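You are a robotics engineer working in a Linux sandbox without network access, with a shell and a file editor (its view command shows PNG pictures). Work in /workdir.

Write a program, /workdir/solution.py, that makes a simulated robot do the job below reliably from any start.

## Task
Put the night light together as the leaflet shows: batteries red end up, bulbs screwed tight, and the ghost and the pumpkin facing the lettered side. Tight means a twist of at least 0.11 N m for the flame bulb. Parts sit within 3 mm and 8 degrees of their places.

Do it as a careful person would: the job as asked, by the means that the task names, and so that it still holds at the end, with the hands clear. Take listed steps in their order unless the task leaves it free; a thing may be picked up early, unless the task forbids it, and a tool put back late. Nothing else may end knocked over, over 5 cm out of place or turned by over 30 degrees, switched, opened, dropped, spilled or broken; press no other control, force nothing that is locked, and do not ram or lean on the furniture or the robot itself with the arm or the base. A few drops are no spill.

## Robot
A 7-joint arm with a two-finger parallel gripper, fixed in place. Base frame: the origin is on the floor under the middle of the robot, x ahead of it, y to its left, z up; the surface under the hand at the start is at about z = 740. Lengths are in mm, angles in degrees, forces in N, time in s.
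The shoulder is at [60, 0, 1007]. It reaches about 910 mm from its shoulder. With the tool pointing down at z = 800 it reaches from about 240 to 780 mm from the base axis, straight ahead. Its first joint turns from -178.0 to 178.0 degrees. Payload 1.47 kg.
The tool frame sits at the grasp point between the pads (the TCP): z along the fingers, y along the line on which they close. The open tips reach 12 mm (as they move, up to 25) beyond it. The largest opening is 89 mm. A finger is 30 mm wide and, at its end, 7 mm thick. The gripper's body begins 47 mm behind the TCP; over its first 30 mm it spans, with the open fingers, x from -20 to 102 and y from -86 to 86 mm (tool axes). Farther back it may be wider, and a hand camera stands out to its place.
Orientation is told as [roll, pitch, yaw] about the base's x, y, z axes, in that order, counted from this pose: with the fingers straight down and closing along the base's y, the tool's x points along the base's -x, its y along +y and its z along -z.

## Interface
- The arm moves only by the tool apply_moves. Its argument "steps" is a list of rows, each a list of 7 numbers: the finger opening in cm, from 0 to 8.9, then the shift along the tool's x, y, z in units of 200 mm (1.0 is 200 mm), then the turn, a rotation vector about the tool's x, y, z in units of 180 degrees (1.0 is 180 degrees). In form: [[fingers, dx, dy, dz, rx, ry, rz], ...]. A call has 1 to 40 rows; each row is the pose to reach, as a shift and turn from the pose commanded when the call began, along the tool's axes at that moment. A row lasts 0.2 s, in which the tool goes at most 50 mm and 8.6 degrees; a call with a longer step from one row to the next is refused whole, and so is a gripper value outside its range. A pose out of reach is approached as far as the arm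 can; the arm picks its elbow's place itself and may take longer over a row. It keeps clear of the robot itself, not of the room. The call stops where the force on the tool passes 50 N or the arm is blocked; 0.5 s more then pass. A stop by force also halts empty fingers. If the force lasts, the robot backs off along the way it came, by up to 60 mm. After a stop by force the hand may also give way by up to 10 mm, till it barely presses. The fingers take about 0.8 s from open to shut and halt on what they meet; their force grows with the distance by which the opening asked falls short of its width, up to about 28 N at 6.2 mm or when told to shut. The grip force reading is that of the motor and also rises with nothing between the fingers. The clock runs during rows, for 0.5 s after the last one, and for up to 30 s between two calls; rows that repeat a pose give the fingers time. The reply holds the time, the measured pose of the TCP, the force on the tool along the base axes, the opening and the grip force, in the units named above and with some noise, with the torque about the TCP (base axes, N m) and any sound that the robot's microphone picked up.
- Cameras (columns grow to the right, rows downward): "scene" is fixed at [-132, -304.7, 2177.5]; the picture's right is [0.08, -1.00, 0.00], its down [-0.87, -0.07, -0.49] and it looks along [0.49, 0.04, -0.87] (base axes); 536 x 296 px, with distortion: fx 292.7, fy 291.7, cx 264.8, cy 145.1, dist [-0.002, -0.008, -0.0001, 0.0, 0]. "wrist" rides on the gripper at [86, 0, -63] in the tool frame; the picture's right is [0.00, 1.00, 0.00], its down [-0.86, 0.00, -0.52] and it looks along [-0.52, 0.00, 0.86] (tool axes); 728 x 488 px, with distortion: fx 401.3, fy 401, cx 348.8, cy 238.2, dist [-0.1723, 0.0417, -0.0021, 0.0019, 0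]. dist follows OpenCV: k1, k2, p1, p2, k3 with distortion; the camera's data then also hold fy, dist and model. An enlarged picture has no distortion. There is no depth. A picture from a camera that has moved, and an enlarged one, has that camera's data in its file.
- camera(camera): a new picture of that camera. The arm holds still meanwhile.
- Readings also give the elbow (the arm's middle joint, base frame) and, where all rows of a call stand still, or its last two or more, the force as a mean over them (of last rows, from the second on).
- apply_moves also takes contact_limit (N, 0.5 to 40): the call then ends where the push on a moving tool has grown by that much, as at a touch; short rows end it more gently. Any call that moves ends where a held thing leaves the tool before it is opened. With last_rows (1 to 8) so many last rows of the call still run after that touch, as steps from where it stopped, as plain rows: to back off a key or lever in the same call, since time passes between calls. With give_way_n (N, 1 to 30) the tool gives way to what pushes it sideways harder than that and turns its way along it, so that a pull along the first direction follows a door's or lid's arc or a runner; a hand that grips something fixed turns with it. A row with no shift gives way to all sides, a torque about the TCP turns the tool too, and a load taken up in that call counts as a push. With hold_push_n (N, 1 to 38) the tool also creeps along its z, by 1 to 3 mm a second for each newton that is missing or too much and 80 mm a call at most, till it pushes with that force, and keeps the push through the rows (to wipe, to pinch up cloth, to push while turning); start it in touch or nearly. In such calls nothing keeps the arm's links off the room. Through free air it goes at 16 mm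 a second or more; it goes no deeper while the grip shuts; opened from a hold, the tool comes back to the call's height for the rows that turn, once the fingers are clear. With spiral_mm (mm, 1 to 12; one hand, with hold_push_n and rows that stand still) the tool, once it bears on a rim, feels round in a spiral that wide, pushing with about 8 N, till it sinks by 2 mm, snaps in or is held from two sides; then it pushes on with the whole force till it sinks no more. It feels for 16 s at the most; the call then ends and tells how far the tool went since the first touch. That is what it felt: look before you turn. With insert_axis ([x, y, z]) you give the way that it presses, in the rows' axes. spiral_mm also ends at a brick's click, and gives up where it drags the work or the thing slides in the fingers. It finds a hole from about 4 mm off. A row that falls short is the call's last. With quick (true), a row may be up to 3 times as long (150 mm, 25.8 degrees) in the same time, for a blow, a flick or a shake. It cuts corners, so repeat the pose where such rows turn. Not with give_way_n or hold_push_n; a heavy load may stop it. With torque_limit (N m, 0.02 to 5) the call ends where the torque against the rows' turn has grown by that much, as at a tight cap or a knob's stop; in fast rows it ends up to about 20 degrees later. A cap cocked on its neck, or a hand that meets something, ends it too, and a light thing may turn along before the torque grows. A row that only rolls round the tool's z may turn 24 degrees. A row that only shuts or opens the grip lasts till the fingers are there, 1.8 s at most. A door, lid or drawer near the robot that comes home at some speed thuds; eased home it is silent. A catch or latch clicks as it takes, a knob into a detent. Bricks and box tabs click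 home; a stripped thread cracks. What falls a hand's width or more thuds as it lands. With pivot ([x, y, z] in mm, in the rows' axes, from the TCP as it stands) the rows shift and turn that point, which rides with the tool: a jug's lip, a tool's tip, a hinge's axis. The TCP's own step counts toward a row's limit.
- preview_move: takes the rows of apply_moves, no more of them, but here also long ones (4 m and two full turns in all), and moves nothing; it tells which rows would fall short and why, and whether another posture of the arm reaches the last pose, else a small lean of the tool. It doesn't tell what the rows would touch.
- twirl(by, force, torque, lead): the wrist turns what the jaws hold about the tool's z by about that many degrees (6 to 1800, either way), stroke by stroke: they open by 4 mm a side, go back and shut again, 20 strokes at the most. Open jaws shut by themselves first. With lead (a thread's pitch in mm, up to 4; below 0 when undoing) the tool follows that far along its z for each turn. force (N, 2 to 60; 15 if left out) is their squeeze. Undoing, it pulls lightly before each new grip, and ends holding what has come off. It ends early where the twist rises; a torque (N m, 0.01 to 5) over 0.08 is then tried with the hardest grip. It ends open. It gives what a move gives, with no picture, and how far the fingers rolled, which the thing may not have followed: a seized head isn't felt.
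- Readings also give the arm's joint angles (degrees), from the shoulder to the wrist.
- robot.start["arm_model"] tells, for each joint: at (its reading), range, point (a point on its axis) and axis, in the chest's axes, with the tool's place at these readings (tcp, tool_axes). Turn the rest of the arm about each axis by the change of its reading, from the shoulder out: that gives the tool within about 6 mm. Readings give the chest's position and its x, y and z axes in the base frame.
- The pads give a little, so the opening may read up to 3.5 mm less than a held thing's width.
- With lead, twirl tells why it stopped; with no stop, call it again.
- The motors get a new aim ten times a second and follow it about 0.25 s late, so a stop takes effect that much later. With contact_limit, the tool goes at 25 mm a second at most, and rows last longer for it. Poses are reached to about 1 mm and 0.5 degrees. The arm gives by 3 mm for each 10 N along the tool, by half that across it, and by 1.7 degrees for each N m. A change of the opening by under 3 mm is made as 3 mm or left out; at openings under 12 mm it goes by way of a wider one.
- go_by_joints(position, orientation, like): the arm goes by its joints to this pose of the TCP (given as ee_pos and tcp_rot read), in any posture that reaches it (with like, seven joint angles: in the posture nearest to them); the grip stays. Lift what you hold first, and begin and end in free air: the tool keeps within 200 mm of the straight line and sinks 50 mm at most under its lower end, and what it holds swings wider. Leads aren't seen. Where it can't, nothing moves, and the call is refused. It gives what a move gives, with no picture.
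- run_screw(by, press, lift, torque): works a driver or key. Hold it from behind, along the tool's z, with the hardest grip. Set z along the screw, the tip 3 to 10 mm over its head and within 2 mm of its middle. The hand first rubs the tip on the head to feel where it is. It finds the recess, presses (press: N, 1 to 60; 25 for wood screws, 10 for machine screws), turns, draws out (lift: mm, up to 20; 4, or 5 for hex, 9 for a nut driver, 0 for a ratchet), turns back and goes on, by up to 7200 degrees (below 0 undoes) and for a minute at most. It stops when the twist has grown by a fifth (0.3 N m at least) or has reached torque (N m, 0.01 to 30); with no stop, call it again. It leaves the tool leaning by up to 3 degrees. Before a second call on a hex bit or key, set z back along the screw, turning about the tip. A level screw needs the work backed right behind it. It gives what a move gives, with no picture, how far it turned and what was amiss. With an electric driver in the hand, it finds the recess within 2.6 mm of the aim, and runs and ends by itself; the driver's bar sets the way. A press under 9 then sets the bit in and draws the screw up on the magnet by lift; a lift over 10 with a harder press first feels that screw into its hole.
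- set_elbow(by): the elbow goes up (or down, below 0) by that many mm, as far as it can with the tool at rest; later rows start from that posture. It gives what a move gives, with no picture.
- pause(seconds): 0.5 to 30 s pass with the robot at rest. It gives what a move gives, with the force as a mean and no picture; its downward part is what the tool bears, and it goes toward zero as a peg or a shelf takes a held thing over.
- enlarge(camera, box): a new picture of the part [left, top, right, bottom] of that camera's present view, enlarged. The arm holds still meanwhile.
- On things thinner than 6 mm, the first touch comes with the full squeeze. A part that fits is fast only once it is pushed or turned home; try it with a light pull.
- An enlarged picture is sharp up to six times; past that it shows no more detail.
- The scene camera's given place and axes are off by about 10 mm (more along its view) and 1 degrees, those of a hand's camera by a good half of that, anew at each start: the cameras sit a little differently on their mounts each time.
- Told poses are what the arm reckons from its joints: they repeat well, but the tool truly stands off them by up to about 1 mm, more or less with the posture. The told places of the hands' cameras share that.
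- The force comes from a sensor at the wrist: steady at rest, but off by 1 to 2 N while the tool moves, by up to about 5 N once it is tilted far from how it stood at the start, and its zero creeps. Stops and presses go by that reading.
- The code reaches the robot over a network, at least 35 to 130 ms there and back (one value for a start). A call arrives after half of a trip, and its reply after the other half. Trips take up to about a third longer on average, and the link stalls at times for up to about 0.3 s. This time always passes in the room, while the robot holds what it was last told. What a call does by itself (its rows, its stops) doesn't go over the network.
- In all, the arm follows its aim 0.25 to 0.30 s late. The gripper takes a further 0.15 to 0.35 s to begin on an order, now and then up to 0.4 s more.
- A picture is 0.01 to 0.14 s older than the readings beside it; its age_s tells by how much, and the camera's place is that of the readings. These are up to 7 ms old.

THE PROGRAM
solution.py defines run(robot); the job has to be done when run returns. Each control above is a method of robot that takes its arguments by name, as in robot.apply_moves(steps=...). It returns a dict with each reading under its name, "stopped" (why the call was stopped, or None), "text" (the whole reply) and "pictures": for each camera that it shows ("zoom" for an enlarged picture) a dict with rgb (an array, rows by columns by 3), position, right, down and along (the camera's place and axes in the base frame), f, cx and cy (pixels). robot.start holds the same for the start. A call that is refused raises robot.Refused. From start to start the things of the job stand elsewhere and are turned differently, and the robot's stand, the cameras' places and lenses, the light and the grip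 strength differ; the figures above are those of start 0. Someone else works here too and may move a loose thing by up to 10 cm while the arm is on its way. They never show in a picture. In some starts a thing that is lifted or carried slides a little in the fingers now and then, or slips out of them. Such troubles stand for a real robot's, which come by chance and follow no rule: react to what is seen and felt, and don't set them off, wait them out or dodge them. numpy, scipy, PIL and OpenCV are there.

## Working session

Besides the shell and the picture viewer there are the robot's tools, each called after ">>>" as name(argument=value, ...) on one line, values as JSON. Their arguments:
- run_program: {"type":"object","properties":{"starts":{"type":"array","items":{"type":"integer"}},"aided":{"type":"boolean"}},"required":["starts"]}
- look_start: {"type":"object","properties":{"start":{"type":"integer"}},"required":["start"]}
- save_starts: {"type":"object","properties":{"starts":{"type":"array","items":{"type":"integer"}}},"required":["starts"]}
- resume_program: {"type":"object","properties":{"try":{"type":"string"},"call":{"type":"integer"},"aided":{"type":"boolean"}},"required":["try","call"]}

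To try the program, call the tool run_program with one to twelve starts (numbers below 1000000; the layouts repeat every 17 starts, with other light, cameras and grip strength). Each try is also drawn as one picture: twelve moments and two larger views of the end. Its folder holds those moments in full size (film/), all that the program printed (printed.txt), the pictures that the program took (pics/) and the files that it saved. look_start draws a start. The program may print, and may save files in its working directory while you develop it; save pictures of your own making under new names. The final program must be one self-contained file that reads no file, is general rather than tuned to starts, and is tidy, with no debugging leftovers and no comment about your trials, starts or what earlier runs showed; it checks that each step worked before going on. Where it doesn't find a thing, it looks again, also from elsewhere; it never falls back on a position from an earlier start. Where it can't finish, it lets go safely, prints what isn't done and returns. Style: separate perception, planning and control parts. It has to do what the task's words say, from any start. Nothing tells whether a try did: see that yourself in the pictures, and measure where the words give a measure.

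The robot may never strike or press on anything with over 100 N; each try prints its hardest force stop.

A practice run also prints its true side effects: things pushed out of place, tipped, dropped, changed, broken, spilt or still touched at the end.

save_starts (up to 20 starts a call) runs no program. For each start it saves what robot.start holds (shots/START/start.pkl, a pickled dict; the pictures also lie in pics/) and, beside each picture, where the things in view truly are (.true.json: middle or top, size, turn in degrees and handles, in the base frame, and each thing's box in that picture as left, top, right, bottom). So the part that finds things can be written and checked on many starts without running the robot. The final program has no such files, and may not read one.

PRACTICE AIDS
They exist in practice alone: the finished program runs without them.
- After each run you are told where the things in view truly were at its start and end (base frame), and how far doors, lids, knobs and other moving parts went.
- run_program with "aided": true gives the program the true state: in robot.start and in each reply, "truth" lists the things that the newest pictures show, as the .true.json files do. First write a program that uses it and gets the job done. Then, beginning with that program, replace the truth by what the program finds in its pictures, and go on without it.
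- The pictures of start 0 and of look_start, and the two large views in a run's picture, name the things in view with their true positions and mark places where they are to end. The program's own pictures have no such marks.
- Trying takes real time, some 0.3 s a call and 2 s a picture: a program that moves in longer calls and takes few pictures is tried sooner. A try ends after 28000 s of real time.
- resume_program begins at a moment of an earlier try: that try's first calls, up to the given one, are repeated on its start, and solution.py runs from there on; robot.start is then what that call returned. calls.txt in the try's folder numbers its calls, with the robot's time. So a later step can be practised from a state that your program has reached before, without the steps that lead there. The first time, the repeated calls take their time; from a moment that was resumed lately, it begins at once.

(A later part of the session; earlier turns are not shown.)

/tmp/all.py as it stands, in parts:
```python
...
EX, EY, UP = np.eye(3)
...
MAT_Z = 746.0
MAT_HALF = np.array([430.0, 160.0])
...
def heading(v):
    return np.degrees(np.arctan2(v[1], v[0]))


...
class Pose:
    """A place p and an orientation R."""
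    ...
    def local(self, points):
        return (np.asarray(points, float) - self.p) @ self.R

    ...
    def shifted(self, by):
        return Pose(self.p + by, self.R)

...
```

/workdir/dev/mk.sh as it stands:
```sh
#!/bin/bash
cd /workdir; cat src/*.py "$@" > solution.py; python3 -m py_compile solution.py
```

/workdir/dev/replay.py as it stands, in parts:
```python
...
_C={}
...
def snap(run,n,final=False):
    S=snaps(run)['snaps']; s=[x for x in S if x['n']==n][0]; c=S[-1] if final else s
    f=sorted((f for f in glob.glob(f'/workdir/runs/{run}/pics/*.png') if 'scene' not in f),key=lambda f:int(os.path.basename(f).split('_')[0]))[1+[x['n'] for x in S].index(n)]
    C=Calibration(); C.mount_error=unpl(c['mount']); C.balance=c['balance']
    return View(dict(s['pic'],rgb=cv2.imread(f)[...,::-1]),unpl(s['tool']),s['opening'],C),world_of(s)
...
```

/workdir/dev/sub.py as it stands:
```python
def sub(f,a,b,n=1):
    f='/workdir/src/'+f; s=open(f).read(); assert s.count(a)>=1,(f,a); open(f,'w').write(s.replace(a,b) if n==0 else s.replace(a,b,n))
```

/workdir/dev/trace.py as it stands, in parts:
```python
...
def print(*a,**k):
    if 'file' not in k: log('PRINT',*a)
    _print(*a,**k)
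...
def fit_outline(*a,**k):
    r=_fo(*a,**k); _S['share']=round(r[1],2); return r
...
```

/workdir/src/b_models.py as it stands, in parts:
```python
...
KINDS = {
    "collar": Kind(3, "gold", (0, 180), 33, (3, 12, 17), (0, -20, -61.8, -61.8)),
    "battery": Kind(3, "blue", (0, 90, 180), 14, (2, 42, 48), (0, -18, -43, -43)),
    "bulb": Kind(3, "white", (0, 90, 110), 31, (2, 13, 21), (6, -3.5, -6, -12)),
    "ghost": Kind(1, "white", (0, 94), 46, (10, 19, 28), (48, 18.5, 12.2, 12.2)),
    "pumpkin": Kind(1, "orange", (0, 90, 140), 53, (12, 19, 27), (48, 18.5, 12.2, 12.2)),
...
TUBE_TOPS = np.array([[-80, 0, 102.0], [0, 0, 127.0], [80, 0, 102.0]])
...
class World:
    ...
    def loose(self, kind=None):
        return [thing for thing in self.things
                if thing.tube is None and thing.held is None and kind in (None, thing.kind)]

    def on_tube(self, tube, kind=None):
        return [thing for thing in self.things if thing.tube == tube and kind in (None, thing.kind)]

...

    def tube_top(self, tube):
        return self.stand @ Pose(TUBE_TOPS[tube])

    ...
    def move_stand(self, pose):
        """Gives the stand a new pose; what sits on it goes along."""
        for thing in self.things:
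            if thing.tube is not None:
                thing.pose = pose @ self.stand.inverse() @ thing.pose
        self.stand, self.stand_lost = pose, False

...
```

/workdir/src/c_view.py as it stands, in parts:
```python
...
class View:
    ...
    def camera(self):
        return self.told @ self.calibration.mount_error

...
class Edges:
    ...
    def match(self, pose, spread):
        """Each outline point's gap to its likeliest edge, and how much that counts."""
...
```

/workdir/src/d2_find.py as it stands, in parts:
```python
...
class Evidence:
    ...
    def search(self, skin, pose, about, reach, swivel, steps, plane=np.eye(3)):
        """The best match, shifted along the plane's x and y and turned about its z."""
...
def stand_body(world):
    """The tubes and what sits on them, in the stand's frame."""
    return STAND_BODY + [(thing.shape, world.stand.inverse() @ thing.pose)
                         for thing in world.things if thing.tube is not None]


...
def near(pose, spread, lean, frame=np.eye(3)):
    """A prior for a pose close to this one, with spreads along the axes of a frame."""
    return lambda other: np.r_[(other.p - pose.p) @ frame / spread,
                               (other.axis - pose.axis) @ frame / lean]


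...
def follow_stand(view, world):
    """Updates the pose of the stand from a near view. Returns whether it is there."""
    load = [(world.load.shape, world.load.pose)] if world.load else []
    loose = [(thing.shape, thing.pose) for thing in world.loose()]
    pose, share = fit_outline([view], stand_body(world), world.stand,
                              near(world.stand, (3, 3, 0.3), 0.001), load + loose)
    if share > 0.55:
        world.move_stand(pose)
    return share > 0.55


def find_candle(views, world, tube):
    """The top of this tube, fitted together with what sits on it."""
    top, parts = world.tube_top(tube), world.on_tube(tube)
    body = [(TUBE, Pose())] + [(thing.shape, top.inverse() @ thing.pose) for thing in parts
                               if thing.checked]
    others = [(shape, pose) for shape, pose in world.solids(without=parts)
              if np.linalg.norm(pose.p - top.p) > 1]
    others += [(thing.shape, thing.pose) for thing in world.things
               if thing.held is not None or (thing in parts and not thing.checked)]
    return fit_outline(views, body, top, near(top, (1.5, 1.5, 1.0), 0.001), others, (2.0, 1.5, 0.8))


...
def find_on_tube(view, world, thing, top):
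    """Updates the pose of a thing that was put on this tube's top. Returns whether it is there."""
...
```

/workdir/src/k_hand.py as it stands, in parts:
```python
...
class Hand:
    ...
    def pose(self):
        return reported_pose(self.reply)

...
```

```bash
cd /workdir; cut -c1-330 runs/029_start401/dev.log
```

```text
 313   896s     begin [ 546.3 -240.   949.4] [-21.3  15.   -5.5 101.    1.2  64.5   0.4] [ 0.3  0.4 -0.6] [176.1, -50.0, 1277.2] [('candle stand', [547.0, -240.0, 809.0], 82.0), ('ghost shade', [480.0, -575.0, 776.0], -148.0), ('lamp board', [452.0, -165.0, 751.0], -90.0), ('night light leaflet', [771.0, -168.0, 873.0], -98.0)]
 313   896s STEP ghost 0 real 1247 cpu 2
 314   899s     rows 12 [ 432.2 -596.   969.8] [-60.2  53.3 -13.3  40.6  32.4  86.2  10.2] [ 0.5  0.4 -0.6] [180.8, -236.0, 1141.1] [('candle stand', [547.0, -240.0, 809.0], 82.0), ('ghost shade', [480.0, -575.0, 776.0], -148.0)]
 315   903s     rows 3 [ 441.2 -610.2  884.4] [-59.4  58.3 -12.5  45.5  33.3  76.6   6.5] [ 0.3  0.2 -0.5] [190.9, -244.0, 1117.0] [('candle stand', [547.0, -240.0, 809.0], 82.0), ('ghost shade', [480.0, -575.0, 776.0], -148.0)]
 316   903s  relocate ghost True 1.0 [-0.1 -2.5  0.8] err [-1.9 -1.7  1.7] tilt 0/0 yaw 144
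 316   903s  face ghost False 166 err [-1.9 -1.7  1.7] tilt 0/0 yaw -50
 317   910s     rows 28 [ 469.3 -560.2  965.7] [-51.8  47.9  -6.8  48.3   8.4  80.3 -71.9] [ 0.1  0.2 -0.5] [211.1, -202.1, 1165.0] [('candle stand', [547.0, -240.0, 809.0], 82.0), ('ghost shade', [480.0, -575.0, 776.0], -148.0)]
 318   914s     rows 15 [ 489.5 -540.6  962.2] [ -48.2   45.1   -1.6   53.8   -6.4   76.7 -120.1] [ 0.3  0.1 -0.9] [221.8, -183.1, 1176.9] [('candle stand', [547.0, -240.0, 809.0], 82.0), ('ghost shade', [480.0, -575.0, 776.0], -148.0), ('lamp board', [452.0, -165.0, 751.0], -90.0)]
 319   917s     rows 3 [ 490.2 -539.5  889.4] [ -48.1   45.2   -1.7   65.5   -7.    64.5 -118.4] [ 0.4  0.2 -0.3] [222.1, -183.0, 1176.0] [('candle stand', [547.0, -240.0, 809.0], 82.0), ('ghost shade', [480.0, -575.0, 776.0], -148.0), ('lamp board', [452.0, -165.0, 751.0], -90.0)]
 320   917s  relocate ghost True 1.0 [1.5 2.7 0.6] err [-0.4  1.5  2.3] tilt 1/0 yaw -50
 320   917s  face ghost True 52 err [-0.4  1.5  2.3] tilt 1/0 yaw 2
 320   917s GRASP ghost 0 ('ghost', 'fit', 'cost 1.9 skew 0 lean 10 pitch 10', array([ 479.6, -573.5,  778.3]))
 321   923s     rows 16 [ 483.6 -549.   961.6] [-43.2  44.2 -14.8  56.9   7.2  73.5 -33.8] [ 0.3  0.1 -0.5] [226.0, -173.9, 1181.9] [('candle stand', [547.0, -240.0, 809.0], 82.0), ('ghost shade', [480.0, -575.0, 776.0], -148.0), ('lamp board', [452.0, -165.0, 751.0], -90.0)]
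 322   926s     rows 13 [ 477.8 -559.3  963.6] [-38.7  45.9 -27.8  56.8  21.1  73.8  52.3] [ 0.5  0.4 -0.5] [234.0, -171.0, 1176.9] [('candle stand', [547.0, -240.0, 809.0], 82.0), ('ghost shade', [480.0, -575.0, 776.0], -148.0)]
 323   930s     rows 13 [ 471.2 -568.1  960.8] [-33.6  48.5 -41.9  58.6  36.9  74.5 137.9] [ 0.3  0.4 -0.7] [245.0, -164.9, 1172.0] [('candle stand', [547.0, -240.0, 809.0], 82.0), ('ghost shade', [480.0, -575.0, 776.0], -148.0)]
 324   933s     rows 8 [ 346.8 -390.9 1094.9] [  1.4 -11.3 -51.5 105.9  -5.9  71.4 158.9] [ 0.2  0.2 -0.7] [35.9, -42.0, 1301.0] [('candle stand', [547.0, -240.0, 809.0], 82.0), ('ghost shade', [480.0, -575.0, 776.0], -148.0), ('lamp board', [452.0, -165.0, 751.0], -90.0)]
 325   935s     joints [ 347.1 -390.3 1095.3] [-55.6  -6.8   0.2 106.1   4.2  71.1 151.2] [ 0.3  0.1 -0.4] [70.3, -13.9, 1303.8] [('candle stand', [547.0, -240.0, 809.0], 82.0), ('ghost shade', [480.0, -575.0, 776.0], -148.0), ('lamp board', [452.0, -165.0, 751.0], -90.0)]
 325   935s  untwist [-33.6  48.5 -41.9  58.6  36.9  74.5 137.9] [-55.6  -6.8   0.2 106.1   4.2  71.1 151.2]
 326   938s     rows 9 [ 470.4 -568.9  960.5] [-56.1  42.2   1.1  60.1   3.5  68.5 151.4] [ 0.5  0.3 -0.4] [191.9, -195.0, 1189.1] [('candle stand', [547.0, -240.0, 809.0], 82.0), ('ghost shade', [480.0, -575.0, 776.0], -148.0)]
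 327   943s     rows 4 [ 471.9 -567.7  847.9] [-55.1  46.4  -0.1  71.6   5.1  53.1 149.9] [ 0.4  0.4 -0.3] [202.0, -204.1, 1171.1] [('candle stand', [547.0, -240.0, 809.0], 82.0), ('ghost shade', [480.0, -575.0, 776.0], -148.0), ('lamp board', [452.0, -165.0, 751.0], -90.0)]
 328   943s  relocate ghost True 1.0 [-1.8 -0.8 -0.8] err [-2.7  0.6  1.5] tilt 1/0 yaw 2
 329   945s     rows 1 [ 468.3 -569.9  847.8] [-56.   45.7   0.4  73.    6.   51.5 148.8] [ 0.6  0.1 -0.5] [198.0, -203.9, 1173.8] [('candle stand', [547.0, -240.0, 809.0], 82.0), ('ghost shade', [480.0, -575.0, 776.0], -148.0), ('lamp board', [452.0, -165.0, 751.0], -90.0)]
 330   949s     rows 16 [ 475.1 -572.5  785.8] [-56.5  52.3   1.8  72.    4.8  46.1 149.2] [ 0.5  0.2 -0.5] [206.8, -219.1, 1145.1] [('candle stand', [547.0, -240.0, 809.0], 82.0), ('ghost shade', [480.0, -575.0, 776.0], -148.0), ('lamp board', [452.0, -165.0, 751.0], -90.0)]
 331   951s     rows 6 [ 475.3 -573.7  778.5] [-56.5  53.3   1.8  71.5   4.9  45.6 149. ] [ 0.6  0.4 -0.3] [207.9, -221.1, 1140.1] [('candle stand', [547.0, -240.0, 809.0], 82.0), ('ghost shade', [480.0, -575.0, 776.0], -148.0), ('lamp board', [452.0, -165.0, 751.0], -90.0)]
 332   954s     rows 2 [ 475.4 -573.8  778.9] [-56.4  53.2   1.7  71.5   4.9  45.6 149. ] [ 0.4  0.2 -0.3] [207.9, -221.1, 1140.1] [('candle stand', [547.0, -240.0, 809.0], 82.0), ('ghost shade', [480.0, -576.0, 776.0], -147.0), ('lamp board', [452.0, -165.0, 751.0], -90.0)]
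 332   954s  grip 45.6 27.3 [-0.1 -0.3  0.6] [-56.4  53.2   1.7  71.5   4.9  45.6 149. ]
 333   955s     rows 4 [ 475.6 -574.4  829. ] [-56.1  49.4   1.   69.5   5.4  51.8 149.3] [ 0.4  0.2 -0.5] [204.1, -212.9, 1158.1] [('candle stand', [547.0, -240.0, 809.0], 82.0), ('ghost shade', [480.0, -576.0, 826.0], -147.0), ('lamp board', [452.0, -165.0, 751.0], -90.0)]
 334   962s     rows 29 [ 500.8 -464.2  972. ] [-57.8  33.5  16.9  71.9 -10.1  73.4  68.5] [ 0.4  0.5 -1. ] [181.2, -163.9, 1224.1] [('candle stand', [547.0, -240.0, 809.0], 82.0), ('ghost shade', [503.0, -460.0, 968.0], -49.0), ('lamp board', [452.0, -165.0, 751.0], -90.0), ('night light leaflet', [771.0, -168.0, 873.0], -98.0)
 335   967s     rows 25 [ 529.1 -354.4  970. ] [-58.2  30.7  32.8  78.7 -22.1  80.9 -13.1] [ 0.4  0.4 -0.7] [183.1, -144.0, 1236.8] [('candle stand', [547.0, -240.0, 809.0], 82.0), ('ghost shade', [525.0, -353.0, 967.0], 50.0), ('lamp board', [452.0, -165.0, 751.0], -90.0), ('night light leaflet', [771.0, -168.0, 873.0], -98.0)]
 336   970s     rows 8 [ 536.3 -319.3  968.9] [-59.5  30.9  39.7  80.7 -26.3  83.3 -38.2] [ 0.1  0.6 -0.8] [183.2, -143.0, 1238.0] [('candle stand', [547.0, -240.0, 809.0], 82.0), ('ghost shade', [532.0, -321.0, 966.0], 81.0), ('lamp board', [452.0, -165.0, 751.0], -90.0), ('night light leaflet', [771.0, -168.0, 873.0], -98.0)]
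 337   972s     rows 6 [ 426.  -251.9 1094.5] [-71.4  -1.5  40.5  96.5  -7.   91.  -51. ] [ 0.4  0.5 -0.6] [103.0, -20.2, 1301.0] [('candle stand', [547.0, -240.0, 809.0], 82.0), ('ghost shade', [422.0, -253.0, 1092.0], 81.0), ('lamp board', [452.0, -165.0, 751.0], -90.0), ('night light leaflet', [771.0, -168.0, 873.0], -98.0)]
 338   974s     joints [ 425.8 -251.5 1095.5] [-43.7  -1.1  13.3  96.3  -7.6  91.2 -50.4] [ 0.2  0.2 -0.9] [101.0, -22.0, 1300.9] [('candle stand', [547.0, -240.0, 809.0], 82.0), ('ghost shade', [422.0, -252.0, 1092.0], 81.0), ('lamp board', [452.0, -165.0, 751.0], -90.0), ('night light leaflet', [771.0, -168.0, 873.0], -98.0)]
 338   974s  untwist [-59.5  30.9  39.7  80.7 -26.3  83.3 -38.2] [-43.7  -1.1  13.3  96.3  -7.6  91.2 -50.4]
 339   976s     rows 7 [ 537.3 -318.6  967.7] [-40.   26.5  12.5  81.1 -13.4  80.2 -46.1] [ 0.1  0.3 -0.8] [202.9, -105.0, 1245.9] [('candle stand', [547.0, -240.0, 809.0], 82.0), ('ghost shade', [533.0, -320.0, 965.0], 81.0), ('lamp board', [452.0, -165.0, 751.0], -90.0), ('night light leaflet', [771.0, -168.0, 873.0], -98.0)]
 340   977s     rows 1 [ 536.3 -320.   964.2] [-40.1  26.6  12.4  81.4 -13.3  79.8 -45.8] [ 0.4  0.4 -0.6] [203.0, -106.1, 1246.0] [('candle stand', [547.0, -240.0, 809.0], 82.0), ('ghost shade', [532.0, -321.0, 961.0], 81.0), ('lamp board', [452.0, -165.0, 751.0], -90.0), ('night light leaflet', [771.0, -168.0, 873.0], -98.0)]
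 341   977s  in_hand True 0.41 [-1.8 -0.8  2.2] 0.0
 341   977s  face ghost True -2 err [ 0.2 -0.  -0.1] tilt 0/1 yaw -1
 341   977s  stand True 0.78 [-0.2  0.1 -1. ]
 342   978s     rows 1 [ 538.9 -319.   939.8] [-40.2  26.8  12.5  85.4 -13.9  74.9 -46.7] [ 0.3  0.4 -0.6] [203.0, -106.1, 1246.0] [('candle stand', [547.0, -240.0, 809.0], 82.0), ('ghost shade', [534.0, -320.0, 936.0], 83.0), ('lamp board', [452.0, -165.0, 751.0], -90.0), ('night light leaflet', [771.0, -168.0, 873.0], -98.0)]
 343   978s  in_hand True 0.82 [-0.6  0.1  0.7] 0.0
 343   978s  face ghost True 0 err [ 0.2  0.4 -0.1] tilt 0/1 yaw -1
 343   978s  candle 0.77 [-0.  0.  0.]
 344   980s     rows 1 [ 540.  -319.4  936.7] [-40.   27.7  12.4  84.4 -14.   75.6 -46.7] [ 0.4  0.6 -0.6] [205.9, -108.0, 1243.1] [('candle stand', [547.0, -240.0, 809.0], 82.0), ('ghost shade', [536.0, -321.0, 934.0], 83.0), ('lamp board', [452.0, -165.0, 751.0], -90.0), ('night light leaflet', [771.0, -168.0, 873.0], -98.0)]
 345   981s     rows 1 [ 538.  -318.9  934.1] [-40.1  27.3  12.3  85.5 -14.2  74.8 -46.4] [ 0.2  0.4 -0.5] [205.1, -107.1, 1244.0] [('candle stand', [547.0, -240.0, 809.0], 82.0), ('ghost shade', [534.0, -320.0, 931.0], 83.0), ('lamp board', [452.0, -165.0, 751.0], -90.0), ('night light leaflet', [771.0, -168.0, 873.0], -98.0)]
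 346   987s     rows 27 [ 539.  -318.2  894.3] [-39.8  29.1  11.8  89.4 -14.9  69.1 -45.2] [ 0.2  0.5 -0.7] [211.3, -111.9, 1238.1] [('candle stand', [547.0, -240.0, 809.0], 82.0), ('ghost shade', [535.0, -319.0, 891.0], 83.0), ('lamp board', [452.0, -165.0, 751.0], -90.0), ('night light leaflet', [771.0, -168.0, 873.0], -98.0)]
 346   987s  lower True [ 0.3  0.3 11.7] [ 0.2  0.5 -0.7] [-39.8  29.1  11.8  89.4 -14.9  69.1 -45.2]
 347   988s     rows 2 [ 539.1 -318.2  894.4] [-39.8  29.1  11.8  89.4 -14.9  69.1 -45.2] [ 0.3  0.5 -0.5] [211.3, -111.9, 1238.1] [('candle stand', [547.0, -240.0, 809.0], 82.0), ('ghost shade', [536.0, -319.0, 890.0], 83.0), ('lamp board', [452.0, -165.0, 751.0], -90.0), ('night light leaflet', [771.0, -168.0, 873.0], -98.0)]
 348   990s     rows 5 [ 546.6 -314.9  964.1] [-38.5  27.4  11.9  80.4 -13.7  79.6 -46.6] [ 0.3  0.5 -0.7] [207.9, -103.9, 1242.9] [('candle stand', [547.0, -240.0, 809.0], 82.0), ('ghost shade', [536.0, -319.0, 890.0], 83.0), ('lamp board', [452.0, -165.0, 751.0], -90.0), ('night light leaflet', [771.0, -168.0, 873.0], -98.0)]
 349   990s  candle 0.77 [ 0.2 -0.3  1. ]
 349   990s  on_tube ghost True 1.0 [ 1.  -0.7 11.7] err [-0.1 -0.6  1.4] tilt 1/0 yaw -1
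 349   990s  face ghost True 0 err [-0.1 -0.6  1.4] tilt 1/0 yaw -1
```

```bash
cd /workdir; cat > solution.py <<'EOF'
import numpy as np
def run(robot):
    r=robot.camera(camera='scene')
    print(robot.start['ee_pos'],robot.start['tcp_rot'],robot.start['opening'],robot.start['ft_force'],robot.start['joint angles'])
    for x in r['truth']:
        if x['name'] in ('lamp board','ghost shade','candle stand','pumpkin shade','candy corn shade'): print(x['name'],x['centre'],x['yaw'],x.get('tilt'))
    robot.camera(camera='wrist')
EOF
```

```text
(no output)
```

>>> resume_program(try="028_start401", call=333, aided=true)

```text
start 401: the program ran to its end; ended at 953 s after 2 calls; force stops 0; side effects: lights ghost is still touched; picture: runs/030_start401/film.png
truly, at the start (base frame, mm): candle stand middle [548.0, -240.0, 809.0], turned 82.0 degrees; drip collar middle [378.0, -41.0, 755.0], turned 62.0 degrees; battery middle [571.0, -14.0, 771.0], turned 82.0 degrees; drip collar middle [447.0, 196.0, 755.0], turned -157.0 degrees; battery middle [377.0, 191.0, 771.0], turned 44.0 degrees; drip collar middle [337.0, 133.0, 755.0], turned 101.0 degrees; battery middle [529.0, 261.0, 771.0], turned 11.0 degrees; ghost shade middle [481.0, -575.0, 776.0], turned -148.0 degrees; pumpkin shade middle [384.0, -325.0, 774.0], turned 0.0 degrees; candy corn shade middle [498.0, -460.0, 777.0], turned -16.0 degrees; flame bulb middle [338.0, -239.0, 761.0], turned -148.0 degrees; flame bulb middle [416.0, -577.0, 761.0], turned -99.0 degrees; flame bulb middle [335.0, -424.0, 761.0], turned -140.0 degrees; lamp board middle [452.0, -165.0, 751.0], turned -90.0 degrees
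truly, at the end (base frame, mm): candle stand middle [546.0, -245.0, 809.0], turned 82.0 degrees; drip collar middle [557.0, -166.0, 795.0], turned 39.0 degrees; drip collar middle [536.0, -324.0, 795.0], turned 157.0 degrees; drip collar middle [547.0, -245.0, 820.0], turned 49.0 degrees; ghost shade middle [479.0, -573.0, 829.0], turned -155.0 degrees; pumpkin shade middle [384.0, -329.0, 774.0], turned 0.0 degrees; candy corn shade middle [497.0, -463.0, 777.0], turned -16.0 degrees; flame bulb middle [558.0, -166.0, 866.0], turned 43.0 degrees; flame bulb middle [546.0, -245.0, 891.0], turned 167.0 degrees; flame bulb middle [535.0, -325.0, 866.0], turned -177.0 degrees; lamp board middle [452.0, -172.0, 751.0], turned -90.0 degrees
[475.5, -573.8, 828.9] [0.0, -10.5, -13.8] 44.7 [0.6, 0.1, -0.8] [-55.4, 50.8, -1.0, 66.8, 9.5, 55.0, 132.8]
candle stand [546.0, -245.0, 809.0] 82.0 0
ghost shade [479.0, -573.0, 829.0] -155.0 2
pumpkin shade [384.0, -329.0, 774.0] 0.0 0
candy corn shade [497.0, -463.0, 777.0] -16.0 0
lamp board [452.0, -172.0, 751.0] -90.0 0
```

```bash
cd /workdir; ls runs/030_start401/pics runs/030_start401/film; cat > /tmp/m.py <<'EOF'
exec(open('/workdir/dev/replay.py').read())
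v,W=snap('028_start401',328); v2,_=snap('028_start401',341)
import glob
f=sorted(glob.glob('/workdir/runs/030_start401/pics/*wrist.png'))[-1]
im=np.vstack([np.hstack([v.rgb[...,::-1],cv2.imread(f)]),np.hstack([v2.rgb[...,::-1],v2.rgb[...,::-1]*0])])
cv2.imwrite('/tmp/a.png',im)
print(W.mat.p,heading(W.mat.R[:,0]),MAT_HALF,[ (t.kind,W.mat.local(t.middle).round()) for t in W.loose()])
EOF
cp solution.py /tmp/probe.py; dev/mk.sh; export OMP_NUM_THREADS=1; python3 /tmp/m.py
```

```text
runs/030_start401/film:
00_895s.png
01_895s.png
02_943s.png
03_943s.png
04_943s.png
05_943s.png
06_953s.png
07_953s.png
08_953s.png
09_953s.png
10_953s.png
11_953s.png

runs/030_start401/pics:
379_scene.json
379_scene.png
380_wrist.json
380_wrist.png
[ 449.5 -165.   746. ] -90.00000000000001 [430. 160.] [('corn', array([295.,  46.,  33.])), ('pumpkin', array([161., -67.,  29.])), ('ghost', array([409.,  30.,  32.])), ('cup', array([-279.,   87.,    8.])), ('cup', array([-209.,   87.,    8.])), ('cup', array([-349.,   87.,    8.]))]
```

View /tmp/a.png

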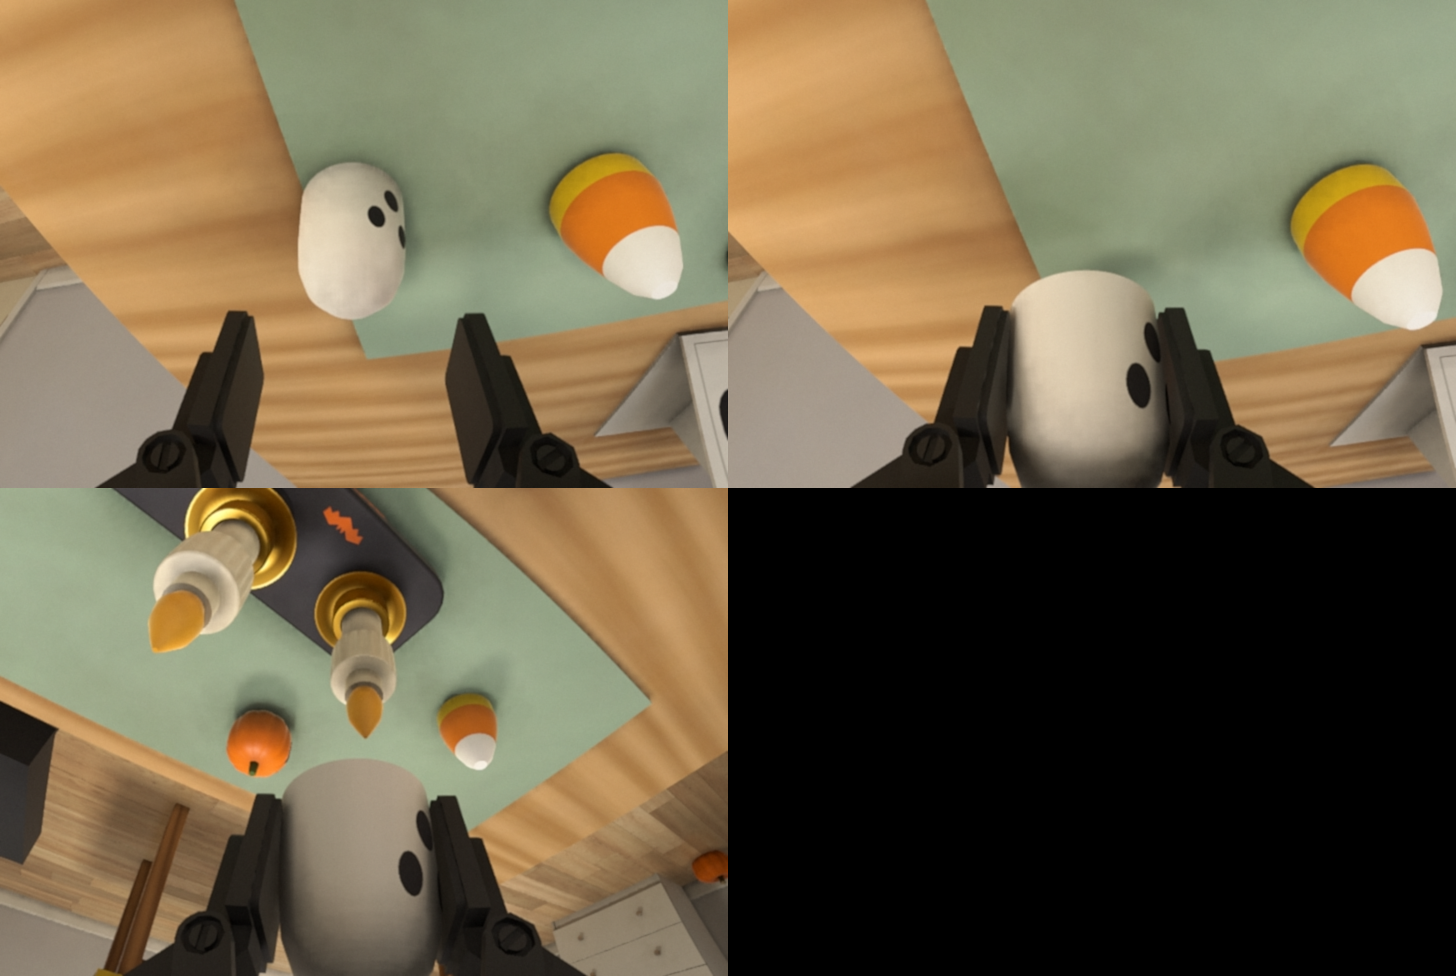

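```bash
cd /workdir; cat src/h_grasp.py
```

```text
HOVER = 70.0
PAD_HALF, PAD_LENGTH = 15.0, 30.0
MOST_LEAN = 62.0
LEAST_GAP = 2.5
DETOUR = 6.0  # the cost from which it pays to put a part down and take it anew


class Grasp(NamedTuple):
    thing: Thing
    fitting: bool  # whether the thing can go on its tube in this grasp
    held: Pose  # the thing in the tool's frame
    width: float
    opening: float  # of the fingers on their way to it
    skew: float  # by which the closing fingers turn a lying thing
    cost: float

    @property
    def tool(self):
        return skewed(self.thing, self.skew) @ self.held.inverse()


def skewed(thing, skew):
    return thing.pose.turned(turn(UP, skew), thing.middle)


def grasp_frame(azimuth, pitch):
    """A tool orientation in a thing's frame that closes across the thing's axis.

    At pitch 0 the fingers point down that axis; more pitch lowers the camera.
    """
    return turn(UP, azimuth) @ turn(EY, -pitch) @ TOOL_DOWN


@cache
def pad_places(name, pitch, fitting, best):
    """Where the middle of the finger tips may lie (outward, height) on a part, and the costs."""
    kind, frame = KINDS[name], grasp_frame(0, pitch)
    low, _, high = kind.band
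    tips = grid_points(np.arange(-14, 15), [0], np.arange(low - 14, high + 12))
    keep_out = {"collar": (22, 6.9), "battery": (10, 27) if fitting else None}.get(name)
    if name == "collar" and abs(pitch) > 90:
        (low, best, high), keep_out = (1, 4, 7), None
    heights = np.arange(low, high + 0.5)
    on_pad = (heights[:, None] * UP - tips[:, None]) @ frame
    depth = np.minimum.reduce([PAD_HALF - np.abs(on_pad[..., 0]), -on_pad[..., 2],
                               PAD_LENGTH + on_pad[..., 2]])
    hold = np.clip(depth / 3, 0, 1)
    length = hold.sum(axis=1)
    hold /= np.maximum(length, 1e-6)[:, None]
    costs = (np.maximum(min(11, high - low) - length, 0) / 3 + np.abs(hold @ heights - best) / 12
             + np.abs(np.sum(hold * on_pad[..., 0], axis=1)) / 15
             - np.sum(hold * on_pad[..., 2], axis=1) / 60)
    usable = length > 3.2
    if keep_out:
        barred = (grid_points(np.linspace(-1, 1, 23) * keep_out[0], [0],
                              keep_out[1] - np.arange(0, 30, 2)) - tips[:, None]) @ frame
        usable &= ~np.any((np.abs(barred[..., 0]) < PAD_HALF) & (barred[..., 2] < 0), axis=1)
    order = by_cost(np.where(usable, costs, np.inf))
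    return tips[order], costs[order]


def grip_width(name, pitch):
    return 2 * SHAPES[name].radius if name == "collar" and abs(pitch) > 90 else KINDS[name].width


def crowding(gap):
    return np.inf if gap < LEAST_GAP else (max(0.0, 12 - gap) / 4.5) ** 2


def cheapest(grasps):
    return min(filter(None, grasps), default=None, key=lambda grasp: grasp.cost)


def failures_near(thing, tool):
    """How often taking a thing has failed with the tool turned about so."""
    return sum(np.linalg.norm(turn_vector(tool.R.T @ R)) < 15 for R in thing.failures)


class Planner(Router):
    """Chooses how to take a part, and how to put it on its tube or down on the mat."""

    def reach(self, tools, rise=50.0):
        """The joint angles at these poses, and the most strain on the ways to and from them."""
        Q, strain = self.model.solve([tool.shifted(shift) for tool in tools
                                      for shift in (0, HOVER * approach(tool), rise * UP)])
        return Q[::3], strain.reshape(-1, 3).max(axis=1)

    def room(self, tool, joints, opening, cloud):
        """The least gap that the hand has at this pose and on its ways to and from it."""
        hover = HOVER * approach(tool)
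        shifts = [t * hover for t in (0, 0.2, 0.5, 1)] + [20 * UP, 50 * UP, hover + 50 * UP]
        gap = self.arm_gap(joints, cloud)
        cloud = cloud[np.sum((cloud - tool([0, 0, -110])) ** 2, axis=1) < 250 ** 2]
        for shift in shifts:
            if gap >= LEAST_GAP:
                gap = min(gap, hand_gap(tool.shifted(shift), opening, cloud, 12.0))
        return gap

    def _candidates(self, thing, fitting):
        """For each orientation of the tool, the best place of the pads that clears the desk."""
        low_side, azimuths = heading(thing.pose.R.T @ -UP), np.arange(0, 360, 15)
        if 60 < thing.tilt < 120:
            azimuths = np.add.outer([0, 180], [0, 4, -4, 8, -8, 13, -13, 20, -20, 30, -30]).ravel()
        heights = KINDS[thing.kind].band[1:2]
        if thing.kind == "battery" and not fitting:
            heights = (25, 14, 36, 6, 44)
        pitches = range(-10, 81, 10) if fitting else range(-170, 181, 10)
        for pitch, height in product(pitches, heights):
            tips, costs = pad_places(thing.kind, pitch, fitting, height)
            width = grip_width(thing.kind, pitch)
            corners = grid_points([-PAD_HALF, PAD_HALF], [-width / 2 - 11, width / 2 + 11], [0])
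            for azimuth in low_side + azimuths:
                R = thing.pose.R @ grasp_frame(azimuth, pitch)
                lean = angle_between(R[:, 2], -UP)
                if lean > MOST_LEAN or not len(tips):
                    continue
                places = thing.pose(tips @ turn(UP, azimuth).T)
                ends = places[:, None] + corners @ R.T
                gaps = (ends[..., 2] - self.world.support(ends, 3.0)).min(axis=1)
                total = np.where(gaps > 1.8, costs + np.maximum(4 - gaps, 0) / 5, np.inf)
                i = total.argmin()
                cost, style = total[i] + (lean / 55) ** 2 + abs(R[2, 1]) * 4, (pitch, height, i)
                cost += abs(height - heights[0]) / 30
                if fitting:
                    cost += (pitch / 40) ** 2 + 0.8 * (pitch < 0)
                if fitting and thing.kind in FACES:
                    cost, style = cost + min(2.0, (wrap(azimuth - 90) / 50) ** 2), (pitch, azimuth)
                if np.isfinite(cost):
                    yield Pose(places[i] - tip_depth(width) * R[:, 2], R), width, cost, style

    def _best_transfer(self, thing, fitting, setting_for, skew=0.0):
        """The grasp that, with the best setting down that it allows, costs least."""
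        pose, slack = skewed(thing, skew), abs(np.sin(np.radians(skew))) * thing.shape.height
        options = list(self._candidates(Thing(thing.kind, pose), fitting))
        if not options:
            return None
        Q, strain = self.reach([option[0] for option in options])
        costs = strain + abs(skew) / 8 + [cost + 2 * failures_near(thing, tool)
                                          for tool, _, cost, _ in options]
        cloud, settings, best, limit = self.world.obstacles(without=[thing]), {}, None, np.inf
        for i in by_cost(costs):
            tool, width, _, style = options[i]
            if best and costs[i] + min(2.0, *settings.values()) > limit - 0.2:
                break
            if costs[i] + settings.get(style, 0) >= limit:
                continue
            cost, opening = min(
                ((costs[i] + extra + crowding(self.room(tool, Q[i], opening, cloud)), opening)
                 for opening, extra in ((width + slack + 14, 0), (width + slack + 7, 1))
                 if opening < WIDE_OPEN and self.floor_gap(tool, opening) >= 1),
                default=(np.inf, None))
            held = tool.inverse() @ pose
            if cost < limit and style not in settings:
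                settings[style] = setting_for(thing, held, width)[1]
            if cost < limit and cost + settings[style] < limit:
                limit = cost + settings[style]
                best = Grasp(thing, fitting, held, width, opening, skew, limit)
        return best

    def _best_setting(self, thing, held, opening, goals, costs, rise=50.0):
        """The cheapest of these poses of a held thing, to be reached from above, and its cost."""
        tools = [goal @ held.inverse() for goal in goals]
        Q, strain = self.reach(tools, rise)
        costs, cloud = strain + costs, self.world.obstacles(without=[thing])
        best, limit = None, np.inf
        for i in by_cost(costs):
            if costs[i] >= limit:
                break
            if self.floor_gap(tools[i], opening) > 1.0:
                cost = costs[i] + crowding(self.room(tools[i], Q[i], opening, cloud))
                if cost < limit:
                    best, limit = goals[i], cost
        return best, limit

    def fitting(self, thing, held, width, tube, joints=None):
        """The pose at which a held part is let go on its tube, and its cost.

        As a last resort a face goes on the wrong way round; it stands upright at least then.
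        """
        entering, engaged, let_go, _ = KINDS[thing.kind].heights
        height = engaged - 3 if thing.kind == "battery" else let_go
        spins = np.arange(0, 360, 30 if thing.kind in FACES else 15)
        goals = [self.world.tube_top(tube) @ Pose(height * UP, turn(UP, spin)) for spin in spins]
        costs = (spins > 0) * (DETOUR + 2.0 if thing.kind in FACES else 0.0)
        if joints is not None:
            Q = self.model.solve([goal @ held.inverse() for goal in goals])[0]
            costs += np.abs(Q[:, 6] - joints[6]) / 400
        return self._best_setting(thing, held, width + 9, goals, costs, entering + 35 - height)

    def _free_spots(self, thing):
        """A few roomy places on the mat, well within reach."""
        spots = self.world.mat(grid_points(np.arange(-380, 381, 20), np.arange(-110, 111, 20), [0]))
        cloud = self.world.obstacles(without=[thing])[::4, :2]
        room = np.array([np.linalg.norm(cloud - spot[:2], axis=1).min() for spot in spots])
        reach = np.linalg.norm((spots - self.model.shoulder)[:, :2], axis=1)
        costs = (np.maximum(110 - room, 0) / 25 + np.maximum(np.abs(reach - 500) - 60, 0) / 50
                 + np.linalg.norm(spots - thing.middle, axis=1) / 1000)
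        chosen = []
        for i in by_cost(np.where(room > thing.shape.reach + 10, costs, np.inf)):
            if len(chosen) < 3 and all(np.linalg.norm(spots[i] - spot) > 70 for spot, _ in chosen):
                chosen.append((spots[i], costs[i]))
        return chosen

    def parking(self, thing, held, width, spots=None):
        """The pose at which a held part is put down on the mat, to be taken anew, and its cost."""
        azimuth = heading(held.R.T @ EY) - 90
        goals, costs, next_tools = [], [], []
        spots, rests = spots or self._free_spots(thing), KINDS[thing.kind].rests
        for (spot, cost), tilt, flip, yaw in product(spots, rests, (0, 180), range(0, 360, 30)):
            rest = rest_pose(self.world, thing.shape, spot, tilt, yaw)
            goal = rest @ Pose(R=turn(UP, flip - azimuth))
            lean = angle_between((goal @ held.inverse()).axis, -UP)
            if lean <= MOST_LEAN and (tilt or not flip):
                again = grasp_frame(0, max(0, tilt - 45))
                goals.append(goal)
                next_tools.append(rest @ Pose(thing.shape.middle - 25 * again[:, 2], again))
                costs.append(cost + (lean / 55) ** 2 + (tilt / 60) ** 2)
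        if not goals:
            return None, np.inf
        costs = costs + np.minimum(self.model.solve(next_tools)[1], 5)
        return self._best_setting(thing, held, width + 9, goals, costs)

    def any_place(self, thing):
        """A pose just over the mat for a held part, tilted as it is."""
        spot = (self._free_spots(thing) or [(self.world.mat.p, 0)])[0][0]
        return thing.pose.shifted(spot + thing.shape.rest_height(thing.tilt) * UP - thing.middle)

    def grasp_to_fit(self, thing, tube):
        return self._best_transfer(thing, True, lambda *grip: self.fitting(*grip, tube))

    def grasp_to_park(self, thing):
        """In a narrow place, the fingers may meet a lying part askew."""
        spots, best = self._free_spots(thing), None
        for skew in (0, 15, -15, 30, -30) if 60 < thing.tilt < 120 else (0,):
            if best is None or best.cost > 5 + abs(skew) / 8:
                best = cheapest([best, self._best_transfer(
                    thing, False, lambda *grip: self.parking(*grip, spots), skew)])
        return best

    def next_grasp(self, kind, tube):
        """The best grasp toward putting a part of this kind on the tube, or None.

        It may be one that only parks the part, or a neighbour that is in the way.
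        """
        parts = self.world.loose(kind)
        parts = [part for part in parts if self.world.perched(part)] or parts
        direct = cheapest(self.grasp_to_fit(part, tube) for part in parts)
        if direct and (direct.cost < DETOUR or direct.thing.parked):
            return direct
        neighbours = [thing for thing in self.world.loose() if thing.kind not in (kind, "cup")
                      and any(np.linalg.norm(thing.middle - part.middle) < 110 for part in parts)]
        return (cheapest(self.grasp_to_park(part) for part in parts if not part.parked) or direct
                or cheapest(self.grasp_to_park(thing) for thing in neighbours + parts))

    def release_height(self, thing, top):
        """How low over a tube's top the held part can go before the hand touches something."""
        _, engaged, let_go, _ = KINDS[thing.kind].heights
        cloud = self.world.obstacles()
        for height in np.arange(let_go - 0.5, engaged - 2):
            tool = Pose(top.p + height * UP, thing.pose.upright().R) @ thing.held.inverse()
            if hand_gap(tool, KINDS[thing.kind].width + 2, cloud) > LEAST_GAP:
                return height
        return engaged - 2

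    def screwing(self, bulb, joints):
        """The tool's pose for turning a bulb that sits on its tube."""
        place = bulb.pose.p + (6 + tip_depth(KINDS["bulb"].width)) * UP
        tools = [Pose(place, turn(UP, roll) @ TOOL_DOWN) for roll in np.arange(0, 360, 15)]
        Q, strain = self.reach(tools)
        cloud = self.world.obstacles(without=[bulb])
        costs = (strain + np.abs(Q[:, 6]) / 100 + np.abs(Q[:, 6] - joints[6]) / 400
                 + [crowding(self.room(tool, q, 47.0, cloud)) for tool, q in zip(tools, Q)])
        return tools[np.argmin(costs)] if np.isfinite(min(costs)) else None
```

```bash
cd /workdir; cp /tmp/probe.py solution.py
```

```text
(no output)
```

>>> resume_program(try="028_start401", call=331, aided=true)

```text
start 401: the program ran to its end; ended at 950 s after 2 calls; force stops 0; side effects: none; picture: runs/031_start401/film.png
truly, at the start (base frame, mm): candle stand middle [548.0, -240.0, 809.0], turned 82.0 degrees; drip collar middle [378.0, -41.0, 755.0], turned 62.0 degrees; battery middle [571.0, -14.0, 771.0], turned 82.0 degrees; drip collar middle [447.0, 196.0, 755.0], turned -157.0 degrees; battery middle [377.0, 191.0, 771.0], turned 44.0 degrees; drip collar middle [337.0, 133.0, 755.0], turned 101.0 degrees; battery middle [529.0, 261.0, 771.0], turned 11.0 degrees; ghost shade middle [481.0, -575.0, 776.0], turned -148.0 degrees; pumpkin shade middle [384.0, -325.0, 774.0], turned 0.0 degrees; candy corn shade middle [498.0, -460.0, 777.0], turned -16.0 degrees; flame bulb middle [338.0, -239.0, 761.0], turned -148.0 degrees; flame bulb middle [416.0, -577.0, 761.0], turned -99.0 degrees; flame bulb middle [335.0, -424.0, 761.0], turned -140.0 degrees; lamp board middle [452.0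, -165.0, 751.0], turned -90.0 degrees
truly, at the end (base frame, mm): candle stand middle [547.0, -240.0, 809.0], turned 82.0 degrees; drip collar middle [558.0, -161.0, 795.0], turned 38.0 degrees; drip collar middle [536.0, -320.0, 795.0], turned 157.0 degrees; drip collar middle [547.0, -241.0, 820.0], turned 49.0 degrees; ghost shade middle [480.0, -575.0, 776.0], turned -148.0 degrees; pumpkin shade middle [384.0, -326.0, 774.0], turned 0.0 degrees; candy corn shade middle [498.0, -460.0, 777.0], turned -16.0 degrees; flame bulb middle [558.0, -161.0, 866.0], turned 43.0 degrees; flame bulb middle [547.0, -240.0, 891.0], turned 167.0 degrees; flame bulb middle [536.0, -319.0, 866.0], turned -177.0 degrees; lamp board middle [452.0, -165.0, 751.0], turned -90.0 degrees
[474.9, -574.2, 778.7] [-0.1, -10.8, -14.0] 59.7 [0.4, 0.3, -0.6] [-55.9, 54.7, -0.1, 68.5, 9.6, 49.1, 132.2]
candle stand [547.0, -240.0, 809.0] 82.0 0
ghost shade [480.0, -575.0, 776.0] -148.0 0
pumpkin shade [384.0, -326.0, 774.0] 0.0 0
candy corn shade [498.0, -460.0, 777.0] -16.0 0
lamp board [452.0, -165.0, 751.0] -90.0 0
```

```bash
cd /workdir; dev/mk.sh; cat dev/tools.py | head -20; cat > dev/t_anchor.py <<'EOF'
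exec(open('/workdir/dev/replay.py').read())
import re,sys
rows=[]
for run in sorted(os.path.basename(p) for p in glob.glob('/workdir/runs/028_*'))[int(sys.argv[1])::2]:
    step=None; seen=set()
    for l in open(f'/workdir/runs/{run}/dev.log'):
        m=re.search(r'STEP (\w+) (\d)',l)
        if m: step=(m[1],int(m[2]))
        m=re.match(r'\s*(\d+).*on_tube (\w+) True',l)
        if not m or m[2]=='battery': continue
        n=int(m[1])
        out=[]
        for anchor in (0,1):
            v,W=snap(run,n); t=W.on_tube(step[1],step[0])
            if not t or not t[0].tight: break
            t=t[0]
            if anchor: W.move_stand(Pose([*W.stand.p[:2],MAT_Z],W.stand.R))
            top,share=find_candle([v],W,t.tube)
            W.move_stand(W.stand.shifted(top.p-W.tube_top(t.tube).p))
            ok=find_on_tube(v,W,t,top)
            d=top.local(t.pose.p)-KINDS[t.kind].heights[3]*UP
            out+= [np.linalg.norm(d),W.stand.p[2]-MAT_Z,share]
        if out: rows.append((run,n,step[0],out))
    _C.clear()
for k in ('collar','bulb','ghost','corn','pumpkin'):
    a=np.array([r[3] for r in rows if r[2]==k])
    print(k,len(a),'misfit mean/max old %.2f %.2f new %.2f %.2f'%(a[:,0].mean(),a[:,0].max(),a[:,3].mean(),a[:,3].max()),'z rms old %.2f new %.2f'%(np.sqrt(np.mean(a[:,1]**2)),np.sqrt(np.mean(a[:,4]**2))),'share %.2f %.2f'%(a[:,2].mean(),a[:,5].mean()))
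for r in rows:
    if max(r[3][0],r[3][3])>2.2: print(r[0],r[1],r[2],np.round(r[3],2))
EOF
export OMP_NUM_THREADS=1 OPENBLAS_NUM_THREADS=1; (python3 dev/t_anchor.py 0 > /tmp/a0.txt 2>&1 & python3 dev/t_anchor.py 1 > /tmp/a1.txt 2>&1; wait); cat /tmp/a0.txt /tmp/a1.txt
```

```text
import sys,glob,pickle,os
np_src=''.join(open(f).read() for f in sorted(glob.glob('/workdir/src/*.py')))
exec(compile(np_src,'solution_src','exec'))
np.set_printoptions(suppress=True,precision=2,linewidth=170)
def draw(view,body,pose,others=(),im=None,col=(255,0,255),sc=1):
    im=cv2.resize(view.rgb,None,fx=sc,fy=sc) if im is None else im
    e=Edges(view,body,pose,others,1.0)
    if len(e.points)==0: return im
    g,w=e.match(pose,0.4)
    for u,gg,ww in zip(view.project(e.start),g,w):
        ok=abs(gg)<max(.45,e.pixel) and ww>.05
        cv2.circle(im,tuple(int(x) for x in ((u+.5)*sc-.5)*16),int(16*1.3),col if ok else (0,255,255),-1,cv2.LINE_AA,4)
    return im
def mont(ims,cols,sc=1,out='/tmp/a.png',size=(728,488)):
    w,h=int(size[0]*sc),int(size[1]*sc); W=np.zeros((h*((len(ims)+cols-1)//cols),w*cols,3),np.uint8)
    for i,im in enumerate(ims):
        k=min(w/im.shape[1],h/im.shape[0]); im=cv2.resize(im,(int(im.shape[1]*k),int(im.shape[0]*k)),interpolation=cv2.INTER_AREA)
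        W[i//cols*h:i//cols*h+im.shape[0],i%cols*w:i%cols*w+im.shape[1]]=im
    cv2.imwrite(out,W[...,::-1])
def load(run):
collar 18 misfit mean/max old 0.88 1.20 new 0.92 1.24 z rms old 0.53 new 0.48 share 0.94 0.94
bulb 18 misfit mean/max old 0.61 1.05 new 0.59 1.05 z rms old 1.42 new 1.27 share 0.91 0.92
ghost 12 misfit mean/max old 1.22 2.14 new 1.30 2.21 z rms old 1.43 new 1.12 share 0.88 0.89
corn 12 misfit mean/max old 0.63 1.22 new 0.65 1.12 z rms old 1.74 new 1.36 share 0.88 0.88
pumpkin 12 misfit mean/max old 0.77 1.23 new 0.62 1.12 z rms old 1.67 new 1.32 share 0.88 0.88
028_start404 359 ghost [2.14 1.86 0.85 2.21 1.48 0.87]
collar 18 misfit mean/max old 0.96 1.28 new 0.96 1.25 z rms old 0.29 new 0.27 share 0.94 0.94
bulb 22 misfit mean/max old 1.21 4.40 new 0.66 1.12 z rms old 1.67 new 1.21 share 0.88 0.89
ghost 12 misfit mean/max old 0.72 1.12 new 0.76 1.32 z rms old 1.83 new 1.46 share 0.91 0.92
corn 12 misfit mean/max old 0.95 1.83 new 0.74 1.33 z rms old 1.75 new 1.22 share 0.87 0.88
pumpkin 12 misfit mean/max old 1.07 1.61 new 0.83 1.41 z rms old 1.79 new 1.34 share 0.87 0.88
028_start401 202 bulb [ 3.35 -2.75  0.76  0.86  1.12  0.86]
028_start401 204 bulb [ 3.72 -2.82  0.82  1.12  1.02  0.84]
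028_start403 178 bulb [ 3.31 -2.04  0.88  0.66  1.29  0.86]
028_start403 180 bulb [ 4.4  -3.08  0.95  0.79  1.44  0.94]
```

```bash
cd /workdir; cat > /tmp/e.py <<'EOF'
exec(open('/workdir/dev/sub.py').read())
sub('b_models.py','''    def tube_top(self, tube):
''','''    @property
    def grounded_stand(self):
        """The stand's pose at the height of the mat, from which a fit in one view may stray."""
        return self.stand.shifted((MAT_Z - self.stand.p[2]) * UP)

    def tube_top(self, tube):
''')
sub('d2_find.py','''    pose, share = fit_outline([view], stand_body(world), world.stand,
                              near(world.stand, (3, 3, 0.3), 0.001), load + loose)
''','''    pose, share = fit_outline([view], stand_body(world), world.grounded_stand,
                              near(world.grounded_stand, (3, 3, 0.3), 0.001), load + loose)
''')
sub('d2_find.py','''    return fit_outline(views, body, top, near(top, (1.5, 1.5, 1.0), 0.001), others, (2.0, 1.5, 0.8))
''','''    start = world.grounded_stand @ Pose(TUBE_TOPS[tube])
    return fit_outline(views, body, start, near(start, (1.5, 1.5, 1.0), 0.001), others,
                       (2.0, 1.5, 0.8))
''')
EOF
python3 /tmp/e.py; dev/mk.sh; awk 'length>100' solution.py | wc -l; python3 -m pyflakes solution.py 2>&1 | head; grep -n "open(\|pickle\|truth\|print(" solution.py; head -40 solution.py; cp solution.py /tmp/solution_clean_v3.py
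```

```text
0
python3.13: No module named pyflakes
2222:                print(f"{kind}, {TUBE_NAMES[tube]} tube: {setback}")
2446:                print(f"withdrawing: {trouble}")
2456:        print(f"Giving up: {trouble!r}")
2459:    print("Not done: " + ", ".join(undone) if undone else "The night light is put together.")
"""Assembles the night light: drip collars, batteries, flame bulbs, shades.

Parts: geometry and models, perception, planning, control, the job.
Lengths are in mm and angles in degrees, in the robot's base frame.
"""
from functools import cache, cached_property
from itertools import combinations, product
from typing import NamedTuple

import cv2
import numpy as np
from scipy.ndimage import gaussian_filter1d, map_coordinates
from scipy.optimize import least_squares
from scipy.spatial.transform import Rotation

# =============================================================================
# Geometry and models
# =============================================================================

EX, EY, UP = np.eye(3)
TOOL_DOWN = np.diag([-1.0, 1.0, -1.0])

DESK_Z = 740.0
MAT_Z = 746.0
MAT_HALF = np.array([430.0, 160.0])


def unit(v):
    v = np.asarray(v, float)
    return v / np.maximum(np.linalg.norm(v, axis=-1, keepdims=True), 1e-12)


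def turn(axis, degrees):
    return Rotation.from_rotvec(unit(axis) * degrees, degrees=True).as_matrix()


def turn_vector(R):
    return Rotation.from_matrix(R).as_rotvec(degrees=True)
```

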